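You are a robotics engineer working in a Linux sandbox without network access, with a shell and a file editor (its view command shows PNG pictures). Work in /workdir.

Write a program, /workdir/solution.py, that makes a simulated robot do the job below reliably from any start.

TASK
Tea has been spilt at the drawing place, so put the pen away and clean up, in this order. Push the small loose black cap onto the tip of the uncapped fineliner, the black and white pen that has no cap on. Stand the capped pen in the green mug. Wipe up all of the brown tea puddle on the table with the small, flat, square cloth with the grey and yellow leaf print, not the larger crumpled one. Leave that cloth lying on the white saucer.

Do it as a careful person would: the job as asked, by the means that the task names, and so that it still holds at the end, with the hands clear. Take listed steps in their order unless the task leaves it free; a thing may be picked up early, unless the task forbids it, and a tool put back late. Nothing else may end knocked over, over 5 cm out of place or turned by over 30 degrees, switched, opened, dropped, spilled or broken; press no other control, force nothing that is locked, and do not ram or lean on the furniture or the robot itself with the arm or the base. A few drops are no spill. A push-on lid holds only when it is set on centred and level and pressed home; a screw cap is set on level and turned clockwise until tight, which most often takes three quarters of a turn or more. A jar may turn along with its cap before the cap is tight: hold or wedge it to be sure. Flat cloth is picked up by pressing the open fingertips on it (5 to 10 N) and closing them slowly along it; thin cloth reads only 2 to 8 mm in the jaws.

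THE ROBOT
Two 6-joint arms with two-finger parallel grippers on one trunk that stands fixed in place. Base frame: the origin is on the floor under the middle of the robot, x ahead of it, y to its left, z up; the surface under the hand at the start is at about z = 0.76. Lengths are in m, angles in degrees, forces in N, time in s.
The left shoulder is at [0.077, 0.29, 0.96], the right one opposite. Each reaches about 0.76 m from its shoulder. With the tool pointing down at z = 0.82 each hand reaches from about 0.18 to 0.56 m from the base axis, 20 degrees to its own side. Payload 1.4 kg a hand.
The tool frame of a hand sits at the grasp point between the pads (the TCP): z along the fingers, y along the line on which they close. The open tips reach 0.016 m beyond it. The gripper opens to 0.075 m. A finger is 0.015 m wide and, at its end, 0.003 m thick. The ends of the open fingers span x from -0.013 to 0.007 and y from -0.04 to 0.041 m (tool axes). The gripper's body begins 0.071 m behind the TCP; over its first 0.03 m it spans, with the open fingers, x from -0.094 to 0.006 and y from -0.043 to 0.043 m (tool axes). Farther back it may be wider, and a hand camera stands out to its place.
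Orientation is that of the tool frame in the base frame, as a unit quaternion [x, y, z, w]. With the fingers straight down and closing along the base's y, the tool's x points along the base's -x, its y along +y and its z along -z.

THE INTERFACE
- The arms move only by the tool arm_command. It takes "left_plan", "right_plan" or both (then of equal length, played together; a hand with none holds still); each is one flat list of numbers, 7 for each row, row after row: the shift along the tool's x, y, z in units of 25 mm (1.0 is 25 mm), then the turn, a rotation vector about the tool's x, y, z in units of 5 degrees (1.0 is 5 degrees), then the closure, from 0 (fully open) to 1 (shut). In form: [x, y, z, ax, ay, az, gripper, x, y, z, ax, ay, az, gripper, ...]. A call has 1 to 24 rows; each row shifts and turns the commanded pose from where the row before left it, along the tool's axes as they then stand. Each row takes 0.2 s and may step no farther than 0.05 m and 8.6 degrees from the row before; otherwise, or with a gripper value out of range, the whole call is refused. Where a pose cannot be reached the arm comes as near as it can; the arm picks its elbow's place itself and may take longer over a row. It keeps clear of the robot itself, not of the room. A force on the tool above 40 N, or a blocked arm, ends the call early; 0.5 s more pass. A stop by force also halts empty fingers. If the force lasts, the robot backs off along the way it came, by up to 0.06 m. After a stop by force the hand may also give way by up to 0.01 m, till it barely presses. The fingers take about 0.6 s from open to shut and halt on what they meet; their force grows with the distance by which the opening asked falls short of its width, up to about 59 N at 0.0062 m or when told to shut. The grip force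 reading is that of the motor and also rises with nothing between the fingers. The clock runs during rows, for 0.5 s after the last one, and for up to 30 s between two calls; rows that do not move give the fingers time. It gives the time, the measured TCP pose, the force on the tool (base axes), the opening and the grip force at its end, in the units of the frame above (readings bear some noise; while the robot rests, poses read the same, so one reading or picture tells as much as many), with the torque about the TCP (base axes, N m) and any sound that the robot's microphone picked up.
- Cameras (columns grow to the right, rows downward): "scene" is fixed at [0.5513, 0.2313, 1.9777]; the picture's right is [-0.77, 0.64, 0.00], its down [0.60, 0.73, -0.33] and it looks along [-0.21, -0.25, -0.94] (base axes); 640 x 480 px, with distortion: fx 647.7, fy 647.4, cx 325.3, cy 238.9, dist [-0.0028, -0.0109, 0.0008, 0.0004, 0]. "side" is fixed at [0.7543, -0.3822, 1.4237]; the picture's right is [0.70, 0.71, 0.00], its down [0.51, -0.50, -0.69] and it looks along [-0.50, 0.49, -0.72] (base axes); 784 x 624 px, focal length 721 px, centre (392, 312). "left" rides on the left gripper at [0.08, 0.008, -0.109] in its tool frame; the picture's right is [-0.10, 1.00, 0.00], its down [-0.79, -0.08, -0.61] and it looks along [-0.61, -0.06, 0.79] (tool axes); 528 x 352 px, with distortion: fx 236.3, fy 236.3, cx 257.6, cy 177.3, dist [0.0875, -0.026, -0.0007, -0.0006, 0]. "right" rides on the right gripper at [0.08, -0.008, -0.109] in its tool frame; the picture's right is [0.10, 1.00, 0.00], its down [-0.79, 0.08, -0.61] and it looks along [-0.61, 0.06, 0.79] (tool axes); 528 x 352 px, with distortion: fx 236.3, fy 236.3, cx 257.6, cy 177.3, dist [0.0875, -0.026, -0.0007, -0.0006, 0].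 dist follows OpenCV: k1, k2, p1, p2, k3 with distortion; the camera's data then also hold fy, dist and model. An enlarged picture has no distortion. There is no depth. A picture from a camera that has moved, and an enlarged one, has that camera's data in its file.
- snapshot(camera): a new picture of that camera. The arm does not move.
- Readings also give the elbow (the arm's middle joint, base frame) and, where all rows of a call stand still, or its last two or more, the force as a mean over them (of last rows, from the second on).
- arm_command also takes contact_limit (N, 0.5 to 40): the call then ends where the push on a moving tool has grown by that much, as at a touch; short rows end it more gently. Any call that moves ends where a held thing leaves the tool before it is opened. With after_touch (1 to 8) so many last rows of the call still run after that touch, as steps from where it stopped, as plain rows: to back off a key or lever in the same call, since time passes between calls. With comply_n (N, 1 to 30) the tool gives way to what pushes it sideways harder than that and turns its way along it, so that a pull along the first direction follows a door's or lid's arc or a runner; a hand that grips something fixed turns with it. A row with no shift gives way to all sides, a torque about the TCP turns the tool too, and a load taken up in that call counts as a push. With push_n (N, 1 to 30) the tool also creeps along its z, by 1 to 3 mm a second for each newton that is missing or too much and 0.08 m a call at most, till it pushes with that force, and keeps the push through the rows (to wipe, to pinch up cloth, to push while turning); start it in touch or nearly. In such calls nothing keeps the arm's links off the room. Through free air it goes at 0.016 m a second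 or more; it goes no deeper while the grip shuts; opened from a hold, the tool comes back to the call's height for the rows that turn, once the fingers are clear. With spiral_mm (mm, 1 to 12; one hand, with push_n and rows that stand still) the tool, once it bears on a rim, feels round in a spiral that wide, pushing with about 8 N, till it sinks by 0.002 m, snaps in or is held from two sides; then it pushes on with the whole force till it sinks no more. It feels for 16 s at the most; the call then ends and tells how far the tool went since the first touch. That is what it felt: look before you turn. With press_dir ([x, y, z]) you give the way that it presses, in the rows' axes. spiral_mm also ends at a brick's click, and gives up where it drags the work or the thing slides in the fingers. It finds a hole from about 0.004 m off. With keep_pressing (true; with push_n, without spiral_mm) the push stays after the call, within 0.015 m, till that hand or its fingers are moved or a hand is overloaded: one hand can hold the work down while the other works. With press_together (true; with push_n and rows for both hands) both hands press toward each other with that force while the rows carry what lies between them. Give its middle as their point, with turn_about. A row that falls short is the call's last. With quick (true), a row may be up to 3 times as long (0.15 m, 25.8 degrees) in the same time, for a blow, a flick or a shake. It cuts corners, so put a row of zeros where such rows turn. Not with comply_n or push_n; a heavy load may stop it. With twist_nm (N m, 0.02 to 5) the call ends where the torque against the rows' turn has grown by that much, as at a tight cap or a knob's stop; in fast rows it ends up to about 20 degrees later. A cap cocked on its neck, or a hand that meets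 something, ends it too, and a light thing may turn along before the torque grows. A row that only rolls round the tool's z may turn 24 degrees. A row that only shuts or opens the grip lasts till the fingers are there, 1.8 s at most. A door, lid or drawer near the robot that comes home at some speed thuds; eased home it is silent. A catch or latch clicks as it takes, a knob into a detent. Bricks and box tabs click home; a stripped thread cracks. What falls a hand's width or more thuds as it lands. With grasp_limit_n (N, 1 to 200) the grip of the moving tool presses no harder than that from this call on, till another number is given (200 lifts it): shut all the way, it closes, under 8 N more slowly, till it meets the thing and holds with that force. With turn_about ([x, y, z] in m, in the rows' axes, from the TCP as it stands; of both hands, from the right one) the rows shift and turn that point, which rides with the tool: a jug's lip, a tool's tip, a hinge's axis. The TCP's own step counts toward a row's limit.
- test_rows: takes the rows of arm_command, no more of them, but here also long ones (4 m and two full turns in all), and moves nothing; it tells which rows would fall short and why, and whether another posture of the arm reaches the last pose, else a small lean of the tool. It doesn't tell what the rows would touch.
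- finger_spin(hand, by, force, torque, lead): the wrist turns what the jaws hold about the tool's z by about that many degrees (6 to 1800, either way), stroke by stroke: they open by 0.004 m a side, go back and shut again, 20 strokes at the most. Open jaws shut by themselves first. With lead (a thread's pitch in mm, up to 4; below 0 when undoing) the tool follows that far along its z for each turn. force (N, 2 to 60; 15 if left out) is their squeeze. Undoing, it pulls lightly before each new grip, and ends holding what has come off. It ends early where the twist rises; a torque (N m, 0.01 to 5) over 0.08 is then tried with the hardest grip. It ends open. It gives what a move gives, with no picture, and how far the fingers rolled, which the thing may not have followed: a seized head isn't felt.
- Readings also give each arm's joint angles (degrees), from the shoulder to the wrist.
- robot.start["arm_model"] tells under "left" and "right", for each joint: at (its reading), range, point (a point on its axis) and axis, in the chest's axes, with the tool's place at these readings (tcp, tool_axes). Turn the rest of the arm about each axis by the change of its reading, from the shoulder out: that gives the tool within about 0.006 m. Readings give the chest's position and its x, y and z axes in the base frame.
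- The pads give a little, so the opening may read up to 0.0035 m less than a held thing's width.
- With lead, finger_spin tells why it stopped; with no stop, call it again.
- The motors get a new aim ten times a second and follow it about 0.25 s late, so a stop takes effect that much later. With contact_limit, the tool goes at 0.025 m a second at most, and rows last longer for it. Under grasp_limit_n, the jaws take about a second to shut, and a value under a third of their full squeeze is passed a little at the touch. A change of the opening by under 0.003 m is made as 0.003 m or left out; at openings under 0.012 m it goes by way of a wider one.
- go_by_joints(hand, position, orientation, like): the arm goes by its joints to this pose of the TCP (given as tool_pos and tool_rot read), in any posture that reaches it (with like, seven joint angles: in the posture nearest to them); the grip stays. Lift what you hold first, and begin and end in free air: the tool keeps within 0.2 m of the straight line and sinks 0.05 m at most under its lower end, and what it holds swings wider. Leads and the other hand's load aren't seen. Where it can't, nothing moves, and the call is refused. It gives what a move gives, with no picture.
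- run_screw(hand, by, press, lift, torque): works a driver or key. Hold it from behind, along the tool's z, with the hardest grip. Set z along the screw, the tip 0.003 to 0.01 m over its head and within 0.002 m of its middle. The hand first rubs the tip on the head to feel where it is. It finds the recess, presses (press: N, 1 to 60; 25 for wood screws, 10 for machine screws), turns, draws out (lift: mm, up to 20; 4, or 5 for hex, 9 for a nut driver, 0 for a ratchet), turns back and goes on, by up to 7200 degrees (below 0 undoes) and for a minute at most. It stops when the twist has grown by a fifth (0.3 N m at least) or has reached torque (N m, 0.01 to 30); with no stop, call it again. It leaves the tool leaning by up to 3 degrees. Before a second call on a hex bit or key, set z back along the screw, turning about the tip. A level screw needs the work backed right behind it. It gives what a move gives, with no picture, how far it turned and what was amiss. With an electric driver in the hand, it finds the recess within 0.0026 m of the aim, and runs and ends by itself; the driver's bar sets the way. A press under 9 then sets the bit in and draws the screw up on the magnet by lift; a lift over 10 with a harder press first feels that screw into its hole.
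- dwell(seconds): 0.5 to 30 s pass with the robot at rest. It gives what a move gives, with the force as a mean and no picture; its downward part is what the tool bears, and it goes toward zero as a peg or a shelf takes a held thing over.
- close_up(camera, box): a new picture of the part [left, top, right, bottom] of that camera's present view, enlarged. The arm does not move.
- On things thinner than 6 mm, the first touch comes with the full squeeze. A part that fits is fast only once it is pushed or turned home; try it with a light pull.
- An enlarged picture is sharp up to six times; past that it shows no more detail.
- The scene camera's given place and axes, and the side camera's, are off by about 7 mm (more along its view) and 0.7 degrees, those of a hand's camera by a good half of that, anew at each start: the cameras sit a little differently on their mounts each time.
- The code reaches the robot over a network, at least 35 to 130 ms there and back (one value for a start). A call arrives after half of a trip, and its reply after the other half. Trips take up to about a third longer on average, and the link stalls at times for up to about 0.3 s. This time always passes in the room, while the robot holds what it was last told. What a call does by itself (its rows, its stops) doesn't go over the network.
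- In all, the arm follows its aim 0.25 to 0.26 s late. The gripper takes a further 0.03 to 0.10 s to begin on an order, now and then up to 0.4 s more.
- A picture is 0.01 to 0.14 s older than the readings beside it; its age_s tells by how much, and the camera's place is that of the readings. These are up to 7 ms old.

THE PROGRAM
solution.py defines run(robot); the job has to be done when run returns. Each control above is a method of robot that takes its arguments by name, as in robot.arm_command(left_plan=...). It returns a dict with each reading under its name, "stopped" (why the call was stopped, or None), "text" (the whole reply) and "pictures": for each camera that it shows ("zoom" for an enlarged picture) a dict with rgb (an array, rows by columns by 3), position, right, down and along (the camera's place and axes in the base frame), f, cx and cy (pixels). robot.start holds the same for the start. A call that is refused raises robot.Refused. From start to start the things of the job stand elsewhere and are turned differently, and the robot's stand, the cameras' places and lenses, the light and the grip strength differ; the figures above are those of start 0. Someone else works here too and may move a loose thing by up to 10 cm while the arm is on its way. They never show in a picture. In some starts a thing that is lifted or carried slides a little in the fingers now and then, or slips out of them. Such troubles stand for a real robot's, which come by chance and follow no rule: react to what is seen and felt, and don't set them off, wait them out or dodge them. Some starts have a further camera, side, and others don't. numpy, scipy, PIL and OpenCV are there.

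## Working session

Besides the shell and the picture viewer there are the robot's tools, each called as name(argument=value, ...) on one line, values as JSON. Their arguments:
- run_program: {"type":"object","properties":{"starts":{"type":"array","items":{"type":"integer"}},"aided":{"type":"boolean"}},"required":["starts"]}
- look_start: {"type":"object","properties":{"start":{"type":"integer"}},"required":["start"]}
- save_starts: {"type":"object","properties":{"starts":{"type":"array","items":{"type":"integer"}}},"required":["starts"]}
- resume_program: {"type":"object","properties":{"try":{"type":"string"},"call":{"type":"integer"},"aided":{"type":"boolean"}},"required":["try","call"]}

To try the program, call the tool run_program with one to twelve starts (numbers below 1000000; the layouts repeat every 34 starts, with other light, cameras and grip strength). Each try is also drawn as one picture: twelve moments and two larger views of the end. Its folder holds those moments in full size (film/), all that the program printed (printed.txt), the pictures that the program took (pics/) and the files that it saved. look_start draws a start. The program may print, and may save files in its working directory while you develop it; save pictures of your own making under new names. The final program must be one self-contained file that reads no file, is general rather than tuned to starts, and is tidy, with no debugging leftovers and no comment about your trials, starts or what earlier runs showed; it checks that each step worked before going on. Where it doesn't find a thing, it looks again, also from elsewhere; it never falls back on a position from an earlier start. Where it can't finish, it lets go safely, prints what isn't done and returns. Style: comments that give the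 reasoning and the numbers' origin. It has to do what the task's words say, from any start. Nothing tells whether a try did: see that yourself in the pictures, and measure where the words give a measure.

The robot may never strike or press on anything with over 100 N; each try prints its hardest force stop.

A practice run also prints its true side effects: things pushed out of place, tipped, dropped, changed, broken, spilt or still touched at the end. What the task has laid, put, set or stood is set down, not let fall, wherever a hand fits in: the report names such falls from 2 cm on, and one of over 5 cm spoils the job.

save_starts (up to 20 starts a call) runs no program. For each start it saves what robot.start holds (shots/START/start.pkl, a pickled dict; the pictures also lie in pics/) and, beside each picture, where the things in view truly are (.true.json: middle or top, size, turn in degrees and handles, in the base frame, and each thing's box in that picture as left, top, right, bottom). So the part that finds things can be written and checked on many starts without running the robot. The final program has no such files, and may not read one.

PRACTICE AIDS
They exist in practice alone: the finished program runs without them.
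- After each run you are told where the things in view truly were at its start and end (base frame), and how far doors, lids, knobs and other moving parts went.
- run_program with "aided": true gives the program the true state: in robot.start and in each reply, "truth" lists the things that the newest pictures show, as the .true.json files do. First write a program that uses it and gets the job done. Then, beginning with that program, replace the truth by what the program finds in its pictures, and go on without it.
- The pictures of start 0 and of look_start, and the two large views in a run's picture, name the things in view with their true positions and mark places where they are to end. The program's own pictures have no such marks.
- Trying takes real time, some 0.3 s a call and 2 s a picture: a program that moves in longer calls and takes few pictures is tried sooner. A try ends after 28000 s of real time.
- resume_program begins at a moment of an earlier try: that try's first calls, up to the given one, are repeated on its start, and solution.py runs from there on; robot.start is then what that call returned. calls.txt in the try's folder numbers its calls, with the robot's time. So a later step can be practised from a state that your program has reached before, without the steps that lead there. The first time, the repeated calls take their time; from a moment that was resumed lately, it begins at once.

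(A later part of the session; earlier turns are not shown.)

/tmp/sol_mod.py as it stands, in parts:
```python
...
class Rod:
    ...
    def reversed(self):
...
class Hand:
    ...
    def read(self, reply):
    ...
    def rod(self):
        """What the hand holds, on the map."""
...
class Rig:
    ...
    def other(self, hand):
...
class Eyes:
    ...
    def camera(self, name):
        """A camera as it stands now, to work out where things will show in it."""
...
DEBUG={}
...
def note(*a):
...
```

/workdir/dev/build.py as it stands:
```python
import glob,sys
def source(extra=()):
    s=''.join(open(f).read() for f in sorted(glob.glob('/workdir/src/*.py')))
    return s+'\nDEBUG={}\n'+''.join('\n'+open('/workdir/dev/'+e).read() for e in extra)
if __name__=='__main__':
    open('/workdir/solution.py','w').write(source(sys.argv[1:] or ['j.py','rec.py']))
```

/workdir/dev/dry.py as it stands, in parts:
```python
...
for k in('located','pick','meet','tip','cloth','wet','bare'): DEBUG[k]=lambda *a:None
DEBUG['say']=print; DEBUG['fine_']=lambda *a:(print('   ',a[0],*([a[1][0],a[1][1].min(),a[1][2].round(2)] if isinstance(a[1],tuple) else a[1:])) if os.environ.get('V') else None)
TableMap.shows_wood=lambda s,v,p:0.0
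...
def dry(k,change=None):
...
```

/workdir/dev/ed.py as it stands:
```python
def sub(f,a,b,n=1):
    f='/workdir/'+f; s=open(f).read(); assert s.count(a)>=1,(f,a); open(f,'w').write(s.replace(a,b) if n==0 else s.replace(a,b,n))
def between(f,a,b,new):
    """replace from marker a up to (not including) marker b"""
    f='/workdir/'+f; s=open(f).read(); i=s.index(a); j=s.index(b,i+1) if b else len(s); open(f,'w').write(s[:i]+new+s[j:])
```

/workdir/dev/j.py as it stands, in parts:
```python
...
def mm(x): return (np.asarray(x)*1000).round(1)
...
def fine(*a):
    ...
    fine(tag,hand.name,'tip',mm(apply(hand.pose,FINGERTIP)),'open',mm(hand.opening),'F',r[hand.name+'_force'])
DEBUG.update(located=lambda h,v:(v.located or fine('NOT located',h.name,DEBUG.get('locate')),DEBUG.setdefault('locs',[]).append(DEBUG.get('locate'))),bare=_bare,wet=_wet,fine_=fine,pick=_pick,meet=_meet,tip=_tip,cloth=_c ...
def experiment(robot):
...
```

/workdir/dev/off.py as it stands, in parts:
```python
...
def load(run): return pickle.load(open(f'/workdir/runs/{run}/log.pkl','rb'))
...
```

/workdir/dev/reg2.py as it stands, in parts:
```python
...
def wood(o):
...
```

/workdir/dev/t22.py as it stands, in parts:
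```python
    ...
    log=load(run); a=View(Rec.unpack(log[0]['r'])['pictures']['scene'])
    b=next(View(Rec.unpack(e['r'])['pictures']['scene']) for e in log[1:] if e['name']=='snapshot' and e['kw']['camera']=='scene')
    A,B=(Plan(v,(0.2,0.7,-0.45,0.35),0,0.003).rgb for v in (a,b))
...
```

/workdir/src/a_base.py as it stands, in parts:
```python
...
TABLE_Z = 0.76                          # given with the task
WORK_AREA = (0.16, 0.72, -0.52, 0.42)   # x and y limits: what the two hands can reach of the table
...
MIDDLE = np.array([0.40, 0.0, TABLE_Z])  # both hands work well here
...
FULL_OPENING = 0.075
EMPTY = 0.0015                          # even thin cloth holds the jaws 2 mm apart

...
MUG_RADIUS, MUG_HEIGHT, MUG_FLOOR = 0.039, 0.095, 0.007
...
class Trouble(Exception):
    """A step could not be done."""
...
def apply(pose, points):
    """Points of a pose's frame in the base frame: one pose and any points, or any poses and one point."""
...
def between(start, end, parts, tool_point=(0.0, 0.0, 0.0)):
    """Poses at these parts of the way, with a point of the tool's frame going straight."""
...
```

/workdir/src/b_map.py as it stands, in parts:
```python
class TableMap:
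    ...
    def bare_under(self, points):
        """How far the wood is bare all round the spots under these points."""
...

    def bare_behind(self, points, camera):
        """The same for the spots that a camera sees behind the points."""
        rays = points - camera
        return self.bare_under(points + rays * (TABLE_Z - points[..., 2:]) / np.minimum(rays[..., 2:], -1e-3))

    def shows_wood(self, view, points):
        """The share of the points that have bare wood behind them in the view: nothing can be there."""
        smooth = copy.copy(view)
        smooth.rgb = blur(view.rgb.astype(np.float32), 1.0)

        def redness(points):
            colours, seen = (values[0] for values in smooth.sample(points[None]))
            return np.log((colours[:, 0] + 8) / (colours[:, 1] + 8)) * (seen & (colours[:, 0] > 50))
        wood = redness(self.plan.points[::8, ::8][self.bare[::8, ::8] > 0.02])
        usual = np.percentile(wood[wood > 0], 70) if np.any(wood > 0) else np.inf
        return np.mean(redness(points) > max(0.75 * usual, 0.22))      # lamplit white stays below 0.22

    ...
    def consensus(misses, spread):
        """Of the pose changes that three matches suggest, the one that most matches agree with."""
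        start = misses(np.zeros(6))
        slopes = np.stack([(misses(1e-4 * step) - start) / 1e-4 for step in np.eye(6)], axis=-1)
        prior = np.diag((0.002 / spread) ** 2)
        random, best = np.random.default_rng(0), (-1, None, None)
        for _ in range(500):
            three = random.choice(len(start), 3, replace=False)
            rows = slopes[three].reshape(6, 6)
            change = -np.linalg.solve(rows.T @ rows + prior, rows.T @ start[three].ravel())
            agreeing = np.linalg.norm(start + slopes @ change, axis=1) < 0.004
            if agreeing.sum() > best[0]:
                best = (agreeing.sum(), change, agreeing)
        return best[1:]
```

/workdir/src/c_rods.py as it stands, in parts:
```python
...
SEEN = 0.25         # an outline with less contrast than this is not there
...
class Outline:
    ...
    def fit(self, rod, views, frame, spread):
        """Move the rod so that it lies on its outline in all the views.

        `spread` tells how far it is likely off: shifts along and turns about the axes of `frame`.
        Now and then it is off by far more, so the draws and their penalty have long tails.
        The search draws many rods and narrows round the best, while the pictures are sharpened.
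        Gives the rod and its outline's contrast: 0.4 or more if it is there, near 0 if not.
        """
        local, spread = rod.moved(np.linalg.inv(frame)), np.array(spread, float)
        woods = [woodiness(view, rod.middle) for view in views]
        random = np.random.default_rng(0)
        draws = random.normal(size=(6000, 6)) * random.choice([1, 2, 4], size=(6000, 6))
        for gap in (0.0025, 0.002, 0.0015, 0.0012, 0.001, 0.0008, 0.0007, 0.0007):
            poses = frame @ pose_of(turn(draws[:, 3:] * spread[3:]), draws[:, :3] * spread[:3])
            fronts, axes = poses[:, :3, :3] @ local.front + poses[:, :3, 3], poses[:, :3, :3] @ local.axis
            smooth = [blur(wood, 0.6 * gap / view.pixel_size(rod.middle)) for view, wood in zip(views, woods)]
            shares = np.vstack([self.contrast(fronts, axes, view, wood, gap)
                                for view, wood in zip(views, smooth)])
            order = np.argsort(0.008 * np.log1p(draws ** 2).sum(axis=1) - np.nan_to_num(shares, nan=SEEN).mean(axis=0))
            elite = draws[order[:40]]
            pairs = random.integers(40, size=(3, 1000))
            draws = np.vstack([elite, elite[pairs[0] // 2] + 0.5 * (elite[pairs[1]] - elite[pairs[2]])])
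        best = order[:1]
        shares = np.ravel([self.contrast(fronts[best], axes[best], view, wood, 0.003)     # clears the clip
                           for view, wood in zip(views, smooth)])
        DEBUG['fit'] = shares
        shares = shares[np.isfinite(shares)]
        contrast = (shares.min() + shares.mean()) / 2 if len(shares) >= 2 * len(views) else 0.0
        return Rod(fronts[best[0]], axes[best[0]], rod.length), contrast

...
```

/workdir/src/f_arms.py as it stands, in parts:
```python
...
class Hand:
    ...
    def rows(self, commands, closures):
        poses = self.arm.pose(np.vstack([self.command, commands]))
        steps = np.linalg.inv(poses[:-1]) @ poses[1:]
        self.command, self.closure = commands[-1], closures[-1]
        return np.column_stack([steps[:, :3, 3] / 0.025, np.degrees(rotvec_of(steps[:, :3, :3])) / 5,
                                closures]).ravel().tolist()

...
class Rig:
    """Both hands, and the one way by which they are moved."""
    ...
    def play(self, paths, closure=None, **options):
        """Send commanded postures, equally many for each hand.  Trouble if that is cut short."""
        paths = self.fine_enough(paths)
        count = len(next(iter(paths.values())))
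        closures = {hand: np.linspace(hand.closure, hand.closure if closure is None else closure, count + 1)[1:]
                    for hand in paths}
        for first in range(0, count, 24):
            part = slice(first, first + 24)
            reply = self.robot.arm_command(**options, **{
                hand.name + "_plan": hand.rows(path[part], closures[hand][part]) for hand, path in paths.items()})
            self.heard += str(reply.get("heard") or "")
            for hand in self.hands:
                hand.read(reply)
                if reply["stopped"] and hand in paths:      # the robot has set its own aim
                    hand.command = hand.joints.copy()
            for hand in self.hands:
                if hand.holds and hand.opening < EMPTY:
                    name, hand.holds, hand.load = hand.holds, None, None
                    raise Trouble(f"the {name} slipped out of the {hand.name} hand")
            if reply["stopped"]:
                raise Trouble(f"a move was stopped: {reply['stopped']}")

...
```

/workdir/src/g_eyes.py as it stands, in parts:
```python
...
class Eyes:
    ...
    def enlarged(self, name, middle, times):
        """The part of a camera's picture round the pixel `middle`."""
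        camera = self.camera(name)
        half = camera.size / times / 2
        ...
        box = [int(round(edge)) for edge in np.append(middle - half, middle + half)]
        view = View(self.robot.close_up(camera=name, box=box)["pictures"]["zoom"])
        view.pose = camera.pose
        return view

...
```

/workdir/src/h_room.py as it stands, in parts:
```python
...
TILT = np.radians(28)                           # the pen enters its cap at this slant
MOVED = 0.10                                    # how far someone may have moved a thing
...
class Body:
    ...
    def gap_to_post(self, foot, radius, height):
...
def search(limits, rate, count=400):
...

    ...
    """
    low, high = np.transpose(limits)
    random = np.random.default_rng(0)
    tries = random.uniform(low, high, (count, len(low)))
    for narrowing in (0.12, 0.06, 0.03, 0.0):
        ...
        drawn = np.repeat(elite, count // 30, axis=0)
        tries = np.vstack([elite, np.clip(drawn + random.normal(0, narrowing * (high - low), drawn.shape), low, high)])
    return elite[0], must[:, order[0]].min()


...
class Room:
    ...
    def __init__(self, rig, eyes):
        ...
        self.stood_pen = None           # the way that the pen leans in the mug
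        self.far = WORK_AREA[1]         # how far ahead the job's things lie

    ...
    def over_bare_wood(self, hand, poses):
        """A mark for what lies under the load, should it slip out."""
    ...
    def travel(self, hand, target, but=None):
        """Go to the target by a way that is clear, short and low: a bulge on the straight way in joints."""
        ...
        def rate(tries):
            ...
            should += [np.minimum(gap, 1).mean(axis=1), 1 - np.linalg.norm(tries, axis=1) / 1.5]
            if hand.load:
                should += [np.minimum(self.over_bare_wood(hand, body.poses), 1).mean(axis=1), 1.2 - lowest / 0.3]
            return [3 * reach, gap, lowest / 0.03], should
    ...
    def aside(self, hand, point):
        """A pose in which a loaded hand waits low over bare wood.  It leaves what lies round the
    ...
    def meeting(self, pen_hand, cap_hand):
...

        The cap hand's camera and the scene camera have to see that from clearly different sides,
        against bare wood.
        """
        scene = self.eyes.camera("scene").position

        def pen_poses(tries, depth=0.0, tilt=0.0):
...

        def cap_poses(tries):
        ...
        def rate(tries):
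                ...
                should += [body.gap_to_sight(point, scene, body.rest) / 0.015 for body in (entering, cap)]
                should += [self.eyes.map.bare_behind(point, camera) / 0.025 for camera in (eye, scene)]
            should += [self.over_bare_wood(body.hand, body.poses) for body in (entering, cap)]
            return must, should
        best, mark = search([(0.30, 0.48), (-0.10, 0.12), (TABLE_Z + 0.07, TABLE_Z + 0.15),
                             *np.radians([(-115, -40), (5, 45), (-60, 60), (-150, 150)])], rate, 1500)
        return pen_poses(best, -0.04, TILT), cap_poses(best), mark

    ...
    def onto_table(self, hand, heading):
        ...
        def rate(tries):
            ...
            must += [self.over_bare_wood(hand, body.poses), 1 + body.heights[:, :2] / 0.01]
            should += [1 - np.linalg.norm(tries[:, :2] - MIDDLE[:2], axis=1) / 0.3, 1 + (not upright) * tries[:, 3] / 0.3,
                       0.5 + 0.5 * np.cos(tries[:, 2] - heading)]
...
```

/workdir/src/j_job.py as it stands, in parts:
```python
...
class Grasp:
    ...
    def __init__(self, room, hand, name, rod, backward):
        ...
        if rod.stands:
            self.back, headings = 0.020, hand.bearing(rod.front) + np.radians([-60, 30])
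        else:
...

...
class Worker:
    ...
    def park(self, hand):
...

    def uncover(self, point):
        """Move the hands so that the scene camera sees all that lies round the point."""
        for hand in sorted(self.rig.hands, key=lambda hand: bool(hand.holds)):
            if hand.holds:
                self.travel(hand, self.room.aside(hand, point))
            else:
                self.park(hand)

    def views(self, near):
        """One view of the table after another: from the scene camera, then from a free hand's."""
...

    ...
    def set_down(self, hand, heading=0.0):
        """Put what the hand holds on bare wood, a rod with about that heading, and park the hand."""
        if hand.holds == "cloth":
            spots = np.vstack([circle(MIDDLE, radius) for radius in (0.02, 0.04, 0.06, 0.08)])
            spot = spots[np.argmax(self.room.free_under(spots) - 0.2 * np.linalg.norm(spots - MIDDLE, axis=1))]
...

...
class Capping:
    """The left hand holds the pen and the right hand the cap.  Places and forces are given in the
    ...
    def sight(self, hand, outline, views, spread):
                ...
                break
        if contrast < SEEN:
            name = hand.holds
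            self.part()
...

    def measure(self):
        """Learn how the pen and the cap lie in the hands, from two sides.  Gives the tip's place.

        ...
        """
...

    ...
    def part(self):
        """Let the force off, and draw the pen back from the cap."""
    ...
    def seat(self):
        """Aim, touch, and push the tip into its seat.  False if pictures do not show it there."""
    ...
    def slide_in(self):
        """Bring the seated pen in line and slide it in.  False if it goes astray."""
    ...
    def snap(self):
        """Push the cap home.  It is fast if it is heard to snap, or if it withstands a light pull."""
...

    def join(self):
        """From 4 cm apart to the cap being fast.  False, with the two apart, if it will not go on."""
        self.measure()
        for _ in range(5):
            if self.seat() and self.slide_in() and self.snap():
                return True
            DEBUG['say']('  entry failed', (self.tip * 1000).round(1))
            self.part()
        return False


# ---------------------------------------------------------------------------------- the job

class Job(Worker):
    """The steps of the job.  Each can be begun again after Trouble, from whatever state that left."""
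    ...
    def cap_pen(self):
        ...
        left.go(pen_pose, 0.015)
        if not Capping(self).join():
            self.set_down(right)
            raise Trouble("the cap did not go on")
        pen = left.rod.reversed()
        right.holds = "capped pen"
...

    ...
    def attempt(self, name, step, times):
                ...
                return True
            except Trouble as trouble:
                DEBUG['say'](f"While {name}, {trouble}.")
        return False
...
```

```bash
cd /workdir; cat > /tmp/e.py <<'E'
exec(open('/workdir/dev/ed.py').read())
between('src/b_map.py','    def bare_behind','    def shows_wood','''    def bare_behind(self, points, camera):
        """How far round the points a camera sees nothing but bare wood behind them."""
        rays = points - camera
        farther = (TABLE_Z - camera[..., 2:]) / np.minimum(rays[..., 2:], -1e-3)
        return self.bare_under(camera + rays * farther) / np.maximum(farther[..., 0], 1)

''') if 'def bare_behind' in open('/workdir/src/b_map.py').read() else between('src/a_base.py','    def bare_behind','    def shows_wood','''    def bare_behind(self, points, camera):
        """How far round the points a camera sees nothing but bare wood behind them."""
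        rays = points - camera
        farther = (TABLE_Z - camera[..., 2:]) / np.minimum(rays[..., 2:], -1e-3)
        return self.bare_under(camera + rays * farther) / np.maximum(farther[..., 0], 1)

''')
sub('src/h_room.py','bare_behind(point, camera) / 0.025','bare_behind(point, camera) / 0.018')
sub('src/a_base.py',"EMPTY = 0.0015 ","RANDOM = np.random.default_rng(0)       # for searches; a repeated one tries other draws\nEMPTY = 0.0015 ")
sub('src/h_room.py',"    random = np.random.default_rng(0)\n    tries = random.uniform","    tries = RANDOM.uniform")
sub('src/h_room.py',"drawn + random.normal(","drawn + RANDOM.normal(")
sub('src/c_rods.py',"        random = np.random.default_rng(0)\n        draws = random.normal(size=(6000, 6)) * random.choice","        draws = RANDOM.normal(size=(6000, 6)) * RANDOM.choice")
sub('src/c_rods.py',"pairs = random.integers","pairs = RANDOM.integers")
sub('src/b_map.py',"        random, best = np.random.default_rng(0), (-1, None, None)","        best = (-1, None, None)")
sub('src/b_map.py',"three = random.choice","three = RANDOM.choice")
sub('src/c_rods.py',"if len(shares) >= 2 * len(views) else 0.0","if len(shares) >= 2 else 0.0")
# meeting avoids earlier ones
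sub('src/h_room.py',"        self.far = WORK_AREA[1] ","        self.met = []                   # where the hands have tried to meet\n        self.far = WORK_AREA[1] ")
sub('src/h_room.py',"""            should += [self.over_bare_wood(body.hand, body.poses) for body in (entering, cap)]
""","""            should += [self.over_bare_wood(body.hand, body.poses) for body in (entering, cap)]
            should += [0.3 + np.linalg.norm(eye - earlier, axis=1) / 0.1 for earlier in self.met]
""")
sub('src/h_room.py',"""        return pen_poses(best, -0.04, TILT)""","""        self.met.append(apply(cap_poses(best), cap_hand.mount[:3, 3]))
        return pen_poses(best, -0.04, TILT)""")
sub('src/h_room.py',"# where the hands have tried to meet","# where the cap hand's camera was at earlier meetings")
sub('src/h_room.py',"        against bare wood.\n","        against bare wood, and from elsewhere than at a meeting that failed.\n")
# travel keeps over a mug that may be moved
sub('src/h_room.py',"""            if hand.load:
                should += [np.minimum(self.over""","""            if "mug" in self.places:        # it may be moved while the hand is on its way
                wide = body.gap_to_post(self.places["mug"].foot, MUG_RADIUS + MOVED, MUG_HEIGHT)
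                should += [np.minimum(0.8 + wide / 0.05, 1).mean(axis=1)]
            if hand.load:
                should += [np.minimum(self.over""")
sub('src/h_room.py',"MIDDLE[:2], axis=1) / 0.3, 1 +","MIDDLE[:2], axis=1) / 0.2, 1 +")
sub('src/j_job.py',"np.radians([-60, 30])","np.radians([-105, 75])")
between('src/j_job.py','    def uncover','    def views','''    def make_way(self, hand, point):
        if hand.holds:
            self.travel(hand, self.room.aside(hand, point))
        else:
            self.park(hand)

    def uncover(self, point):
        """Move the hands so that the scene camera sees all that lies round the point."""
        for hand in sorted(self.rig.hands, key=lambda hand: bool(hand.holds)):
            self.make_way(hand, point)

''')
sub('src/j_job.py','''        if hand.holds == "cloth":
            spots''','''        if hand.holds:
            self.make_way(self.rig.other(hand), MIDDLE)
        if hand.holds == "cloth":
            spots''')
between('src/j_job.py','        if contrast < SEEN:\n            name = hand.holds','    def measure','''        # Something dull behind it halves the contrast, which will do where the thing was expected.
        if contrast < (SEEN / 2 if np.linalg.norm(seen.front - hand.rod.front) < 0.002 else SEEN):
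            raise Trouble(f"the {hand.holds} is not seen where the hand should hold it")
        return seen

''')
between('src/j_job.py','    def join(self)','\n\n# -----','''    def join(self):
        """From 4 cm apart to the cap being fast.  If it will not go on, the two are left apart."""
        for _ in range(4):
            try:
                self.measure()
                if self.seat() and self.slide_in() and self.snap():
                    return
            except Trouble:
                self.part()
                raise
            DEBUG['say']('  entry failed', (self.tip * 1000).round(1))
            self.part()
        raise Trouble("the cap did not go on")
''')
E
python3 /tmp/e.py; grep -n "random" src/*.py
```

```text
src/a_base.py:26:RANDOM = np.random.default_rng(0)       # for searches; a repeated one tries other draws
src/h_room.py:66:    """Rate random tries within the limits, and narrow the search round the best.
```

```bash
cd /workdir; cat > /tmp/e.py <<'E'
exec(open('/workdir/dev/ed.py').read())
between('src/j_job.py','    def join(self)','\n\n# -----','''    def join(self):
        """From 4 cm apart to the cap being fast."""
        self.measure()
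        for _ in range(4):
            if self.seat() and self.slide_in() and self.snap():
                return
            DEBUG['say']('  entry failed', (self.tip * 1000).round(1))
            self.part()
        raise Trouble("the cap did not go on")
''')
between('src/j_job.py','        if not Capping(self).join():','        pen = left.rod.reversed()','''        capping = Capping(self)
        try:
            capping.join()
        except Trouble:
            if left.holds and right.holds:
                capping.part()
                if len(self.room.met) % 2 == 0:     # another place has not helped, so change the grip
                    self.set_down(right)
            raise
''')
sub('src/j_job.py','''            except Trouble as trouble:
                DEBUG['say']''','''            except Exception as trouble:        # whatever it was, the hands must still end up safe
                DEBUG['trace'](trouble)
                DEBUG['say']''')
sub('src/f_arms.py',"        self.command, self.closure = commands[-1], closures[-1]\n","")
sub('src/f_arms.py','''            for hand in self.hands:
                hand.read(reply)
                if reply["stopped"] and hand in paths:      # the robot has set its own aim
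                    hand.command = hand.joints.copy()
''','''            for hand in self.hands:
                hand.read(reply)
            for hand, path in paths.items():        # after a stop the robot has set its own aim
                hand.command = hand.joints.copy() if reply["stopped"] else path[part][-1]
                hand.closure = closures[hand][part][-1]
''')
sub('dev/j.py',"DEBUG.update(located","DEBUG['trace']=lambda e:isinstance(e,Trouble) or print(traceback.format_exc())\nDEBUG.update(located")
sub('dev/dry.py',"DEBUG['say']=print;","DEBUG['say']=print; DEBUG['trace']=lambda e:isinstance(e,Trouble) or print(traceback.format_exc());")
E
python3 /tmp/e.py
cat > dev/inj.py <<'E'
# dev: drop what a hand holds behind the program's back.  PLAN: start -> (thing, k-th arm_command while held)
import re
PLAN=eval(open('/workdir/dev/plan.txt').read())
_play=Rig.play
def _inj_play(rig,paths,*a,**kw):
    st=DEBUG.setdefault('inj',dict(count={},done=set()))
    key=round(float(np.sum(rig.robot.start['left_tool_pos'])+np.sum(rig.robot.start['right_tool_pos'])),4)
    todo=PLAN.get(key,())
    for h in rig.hands:
        if h.holds:
            k=st['count'][h.holds]=st['count'].get(h.holds,0)+1
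            if (h.holds,k) in todo:
                note('INJECT drop',h.holds,mm(h.rod.middle)); fine('INJECT drop',h.holds)
                rig.robot.arm_command(**{h.name+'_plan':[0,0,0,0,0,0,0.55]*3}); rig.robot.arm_command(**{h.name+'_plan':[0,0,0,0,0,0,1]*3})
    return _play(rig,paths,*a,**kw)
Rig.play=_inj_play
E
cat > dev/plan.py <<'E'
import sys,pickle,numpy as np
P=eval(sys.argv[1]); out={}
for k,v in P.items():
    s=pickle.load(open(f'/workdir/shots/{k}/start.pkl','rb')); out[round(float(np.sum(s['left_tool_pos'])+np.sum(s['right_tool_pos'])),4)]=v
assert len(out)==len(P); open('/workdir/dev/plan.txt','w').write(repr(out))
E
time python3 dev/dry.py 14 28 30; python3 - <<'E'
import pickle
s=pickle.load(open('/workdir/shots/4/start.pkl','rb')); print(s['left_tool_pos'],s['right_tool_pos'])
import glob
l=pickle.load(open(glob.glob('/workdir/runs/*_start4/log.pkl')[-1],'rb'))[0]['r']; print(l['left_tool_pos'],l['right_tool_pos'])
E
grep -n "arm_command" runs/023_start322/calls.txt | head -0; grep -E "pick|meeting|mug|pressed|lifted|rubbed" runs/023_start322/fine.txt | cut -c1-60; cut -d' ' -f1,4 runs/023_start322/calls.txt | tr '\n' ' ' | sed 's/arm_command/A/g;s/snapshot/s/g;s/close_up/c/g'
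```

```text
14 ['True 5', 'True 2', 'True 7', 'True 1', 'True 0']
28 ['True 5', 'True 2', 'True 9', 'True 1', 'True 0']
30 ['True 6', 'True 2', 'True 9', 'True 1', 'True 0']
[0.3031, 0.1385, 0.9588] [0.353, -0.179, 0.9586]
[0.1979, 0.5211, 0.9696] [0.4988, -0.1486, 1.0231]
[10 16s] pick pen loc True (283, 362) moved [ 0.2 -0.6] 0.4d
[13 19s] pick pen loc True (242, 300) moved [-0.  -0.1] 0.2d
[22 36s] pick cap loc True (263, 363) moved [-0.2 -0.6] 0.0d
[24 39s] pick cap loc True (259, 331) moved [ 0.  -0.1] 0.0d
[32 50s] meeting (array([2.16, 1.92, 2.43, 2.1 , 2.28, 1.92,
[77 113s] mug (array([1.05, 1.  , 3.55, 0.99]), array([4.32,
[99 148s] pressed left tip [484.  153.2 761. ] open 74.9 F [
[102 160s] lifted left tip [486.3 154.2 833.6] open 8.6 F [2
[112 192s] rubbed left tip [472.4 -60.2 763.1] open 7.8 F [-
[126 237s] rubbed left tip [456.  -95.  764.6] open 7.8 F [-
1 A 2 A 3 s 4 c 5 c 6 c 7 c 8 A 9 s 10 s 11 A 12 A 13 s 14 A 15 A 16 A 17 A 18 A 19 A 20 A 21 s 22 s 23 A 24 s 25 A 26 A 27 A 28 A 29 A 30 A 31 A 32 A 33 A 34 A 35 A 36 A 37 s 38 s 39 A 40 s 41 A 42 c 43 c 44 A 45 A 46 A 47 c 48 c 49 A 50 A 51 c 52 c 53 A 54 A 55 A 56 A 57 A 58 c 59 c 60 A 61 A 62 c 63 c 64 A 65 c 66 c 67 A 68 A 69 A 70 A 71 A 72 A 73 A 74 A 75 A 76 A 77 A 78 A 79 s 80 s 81 A 82 A 83 s 84 s 85 A 86 A 87 A 88 A 89 c 90 A 91 s 92 s 93 A 94 A 95 A 96 s 97 s 98 A 99 A 100 A 101 A 102 A 103 A 104 c 105 A 106 s 107 s 108 A 109 A 110 A 111 A 112 A 113 A 114 A 115 A 116 c 117 A 118 s 119 s 120 A 121 A 122 A 123 A 124 A 125 A 126 A 127 A 128 A 129 A 130 c 131 A 132 s 133 s 134 A 135 s 136 s 137 A 138 A 139 A 140 A 141 s 142 c 143 c 144 c 145 c 
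real	0m50.645s
user	0m47.460s
sys	0m3.247s
```

```bash
cd /workdir; python3 - <<'E'
exec(open('/workdir/dev/ed.py').read())
between('dev/inj.py',"    key=round","    for h in rig.hands","    me=np.append(rig.robot.start['left_tool_pos'],rig.robot.start['right_tool_pos'])\n    todo=next((v for k,v in PLAN.items() if np.abs(me-k).max()<0.002),())\n")
sub('dev/plan.py',"round(float(np.sum(s['left_tool_pos'])+np.sum(s['right_tool_pos'])),4)","tuple(map(float,[*s['left_tool_pos'],*s['right_tool_pos']]))")
E
python3 dev/plan.py "{200:[('cap',2)],201:[('cap',3)],202:[('pen',2)],232:[('pen',24)],233:[('capped pen',5)],205:[('cloth',2)],206:[('cloth',7)],207:[('cap',4)]}"; python3 dev/build.py j.py inj.py rec.py
```

```text
(no output)
```

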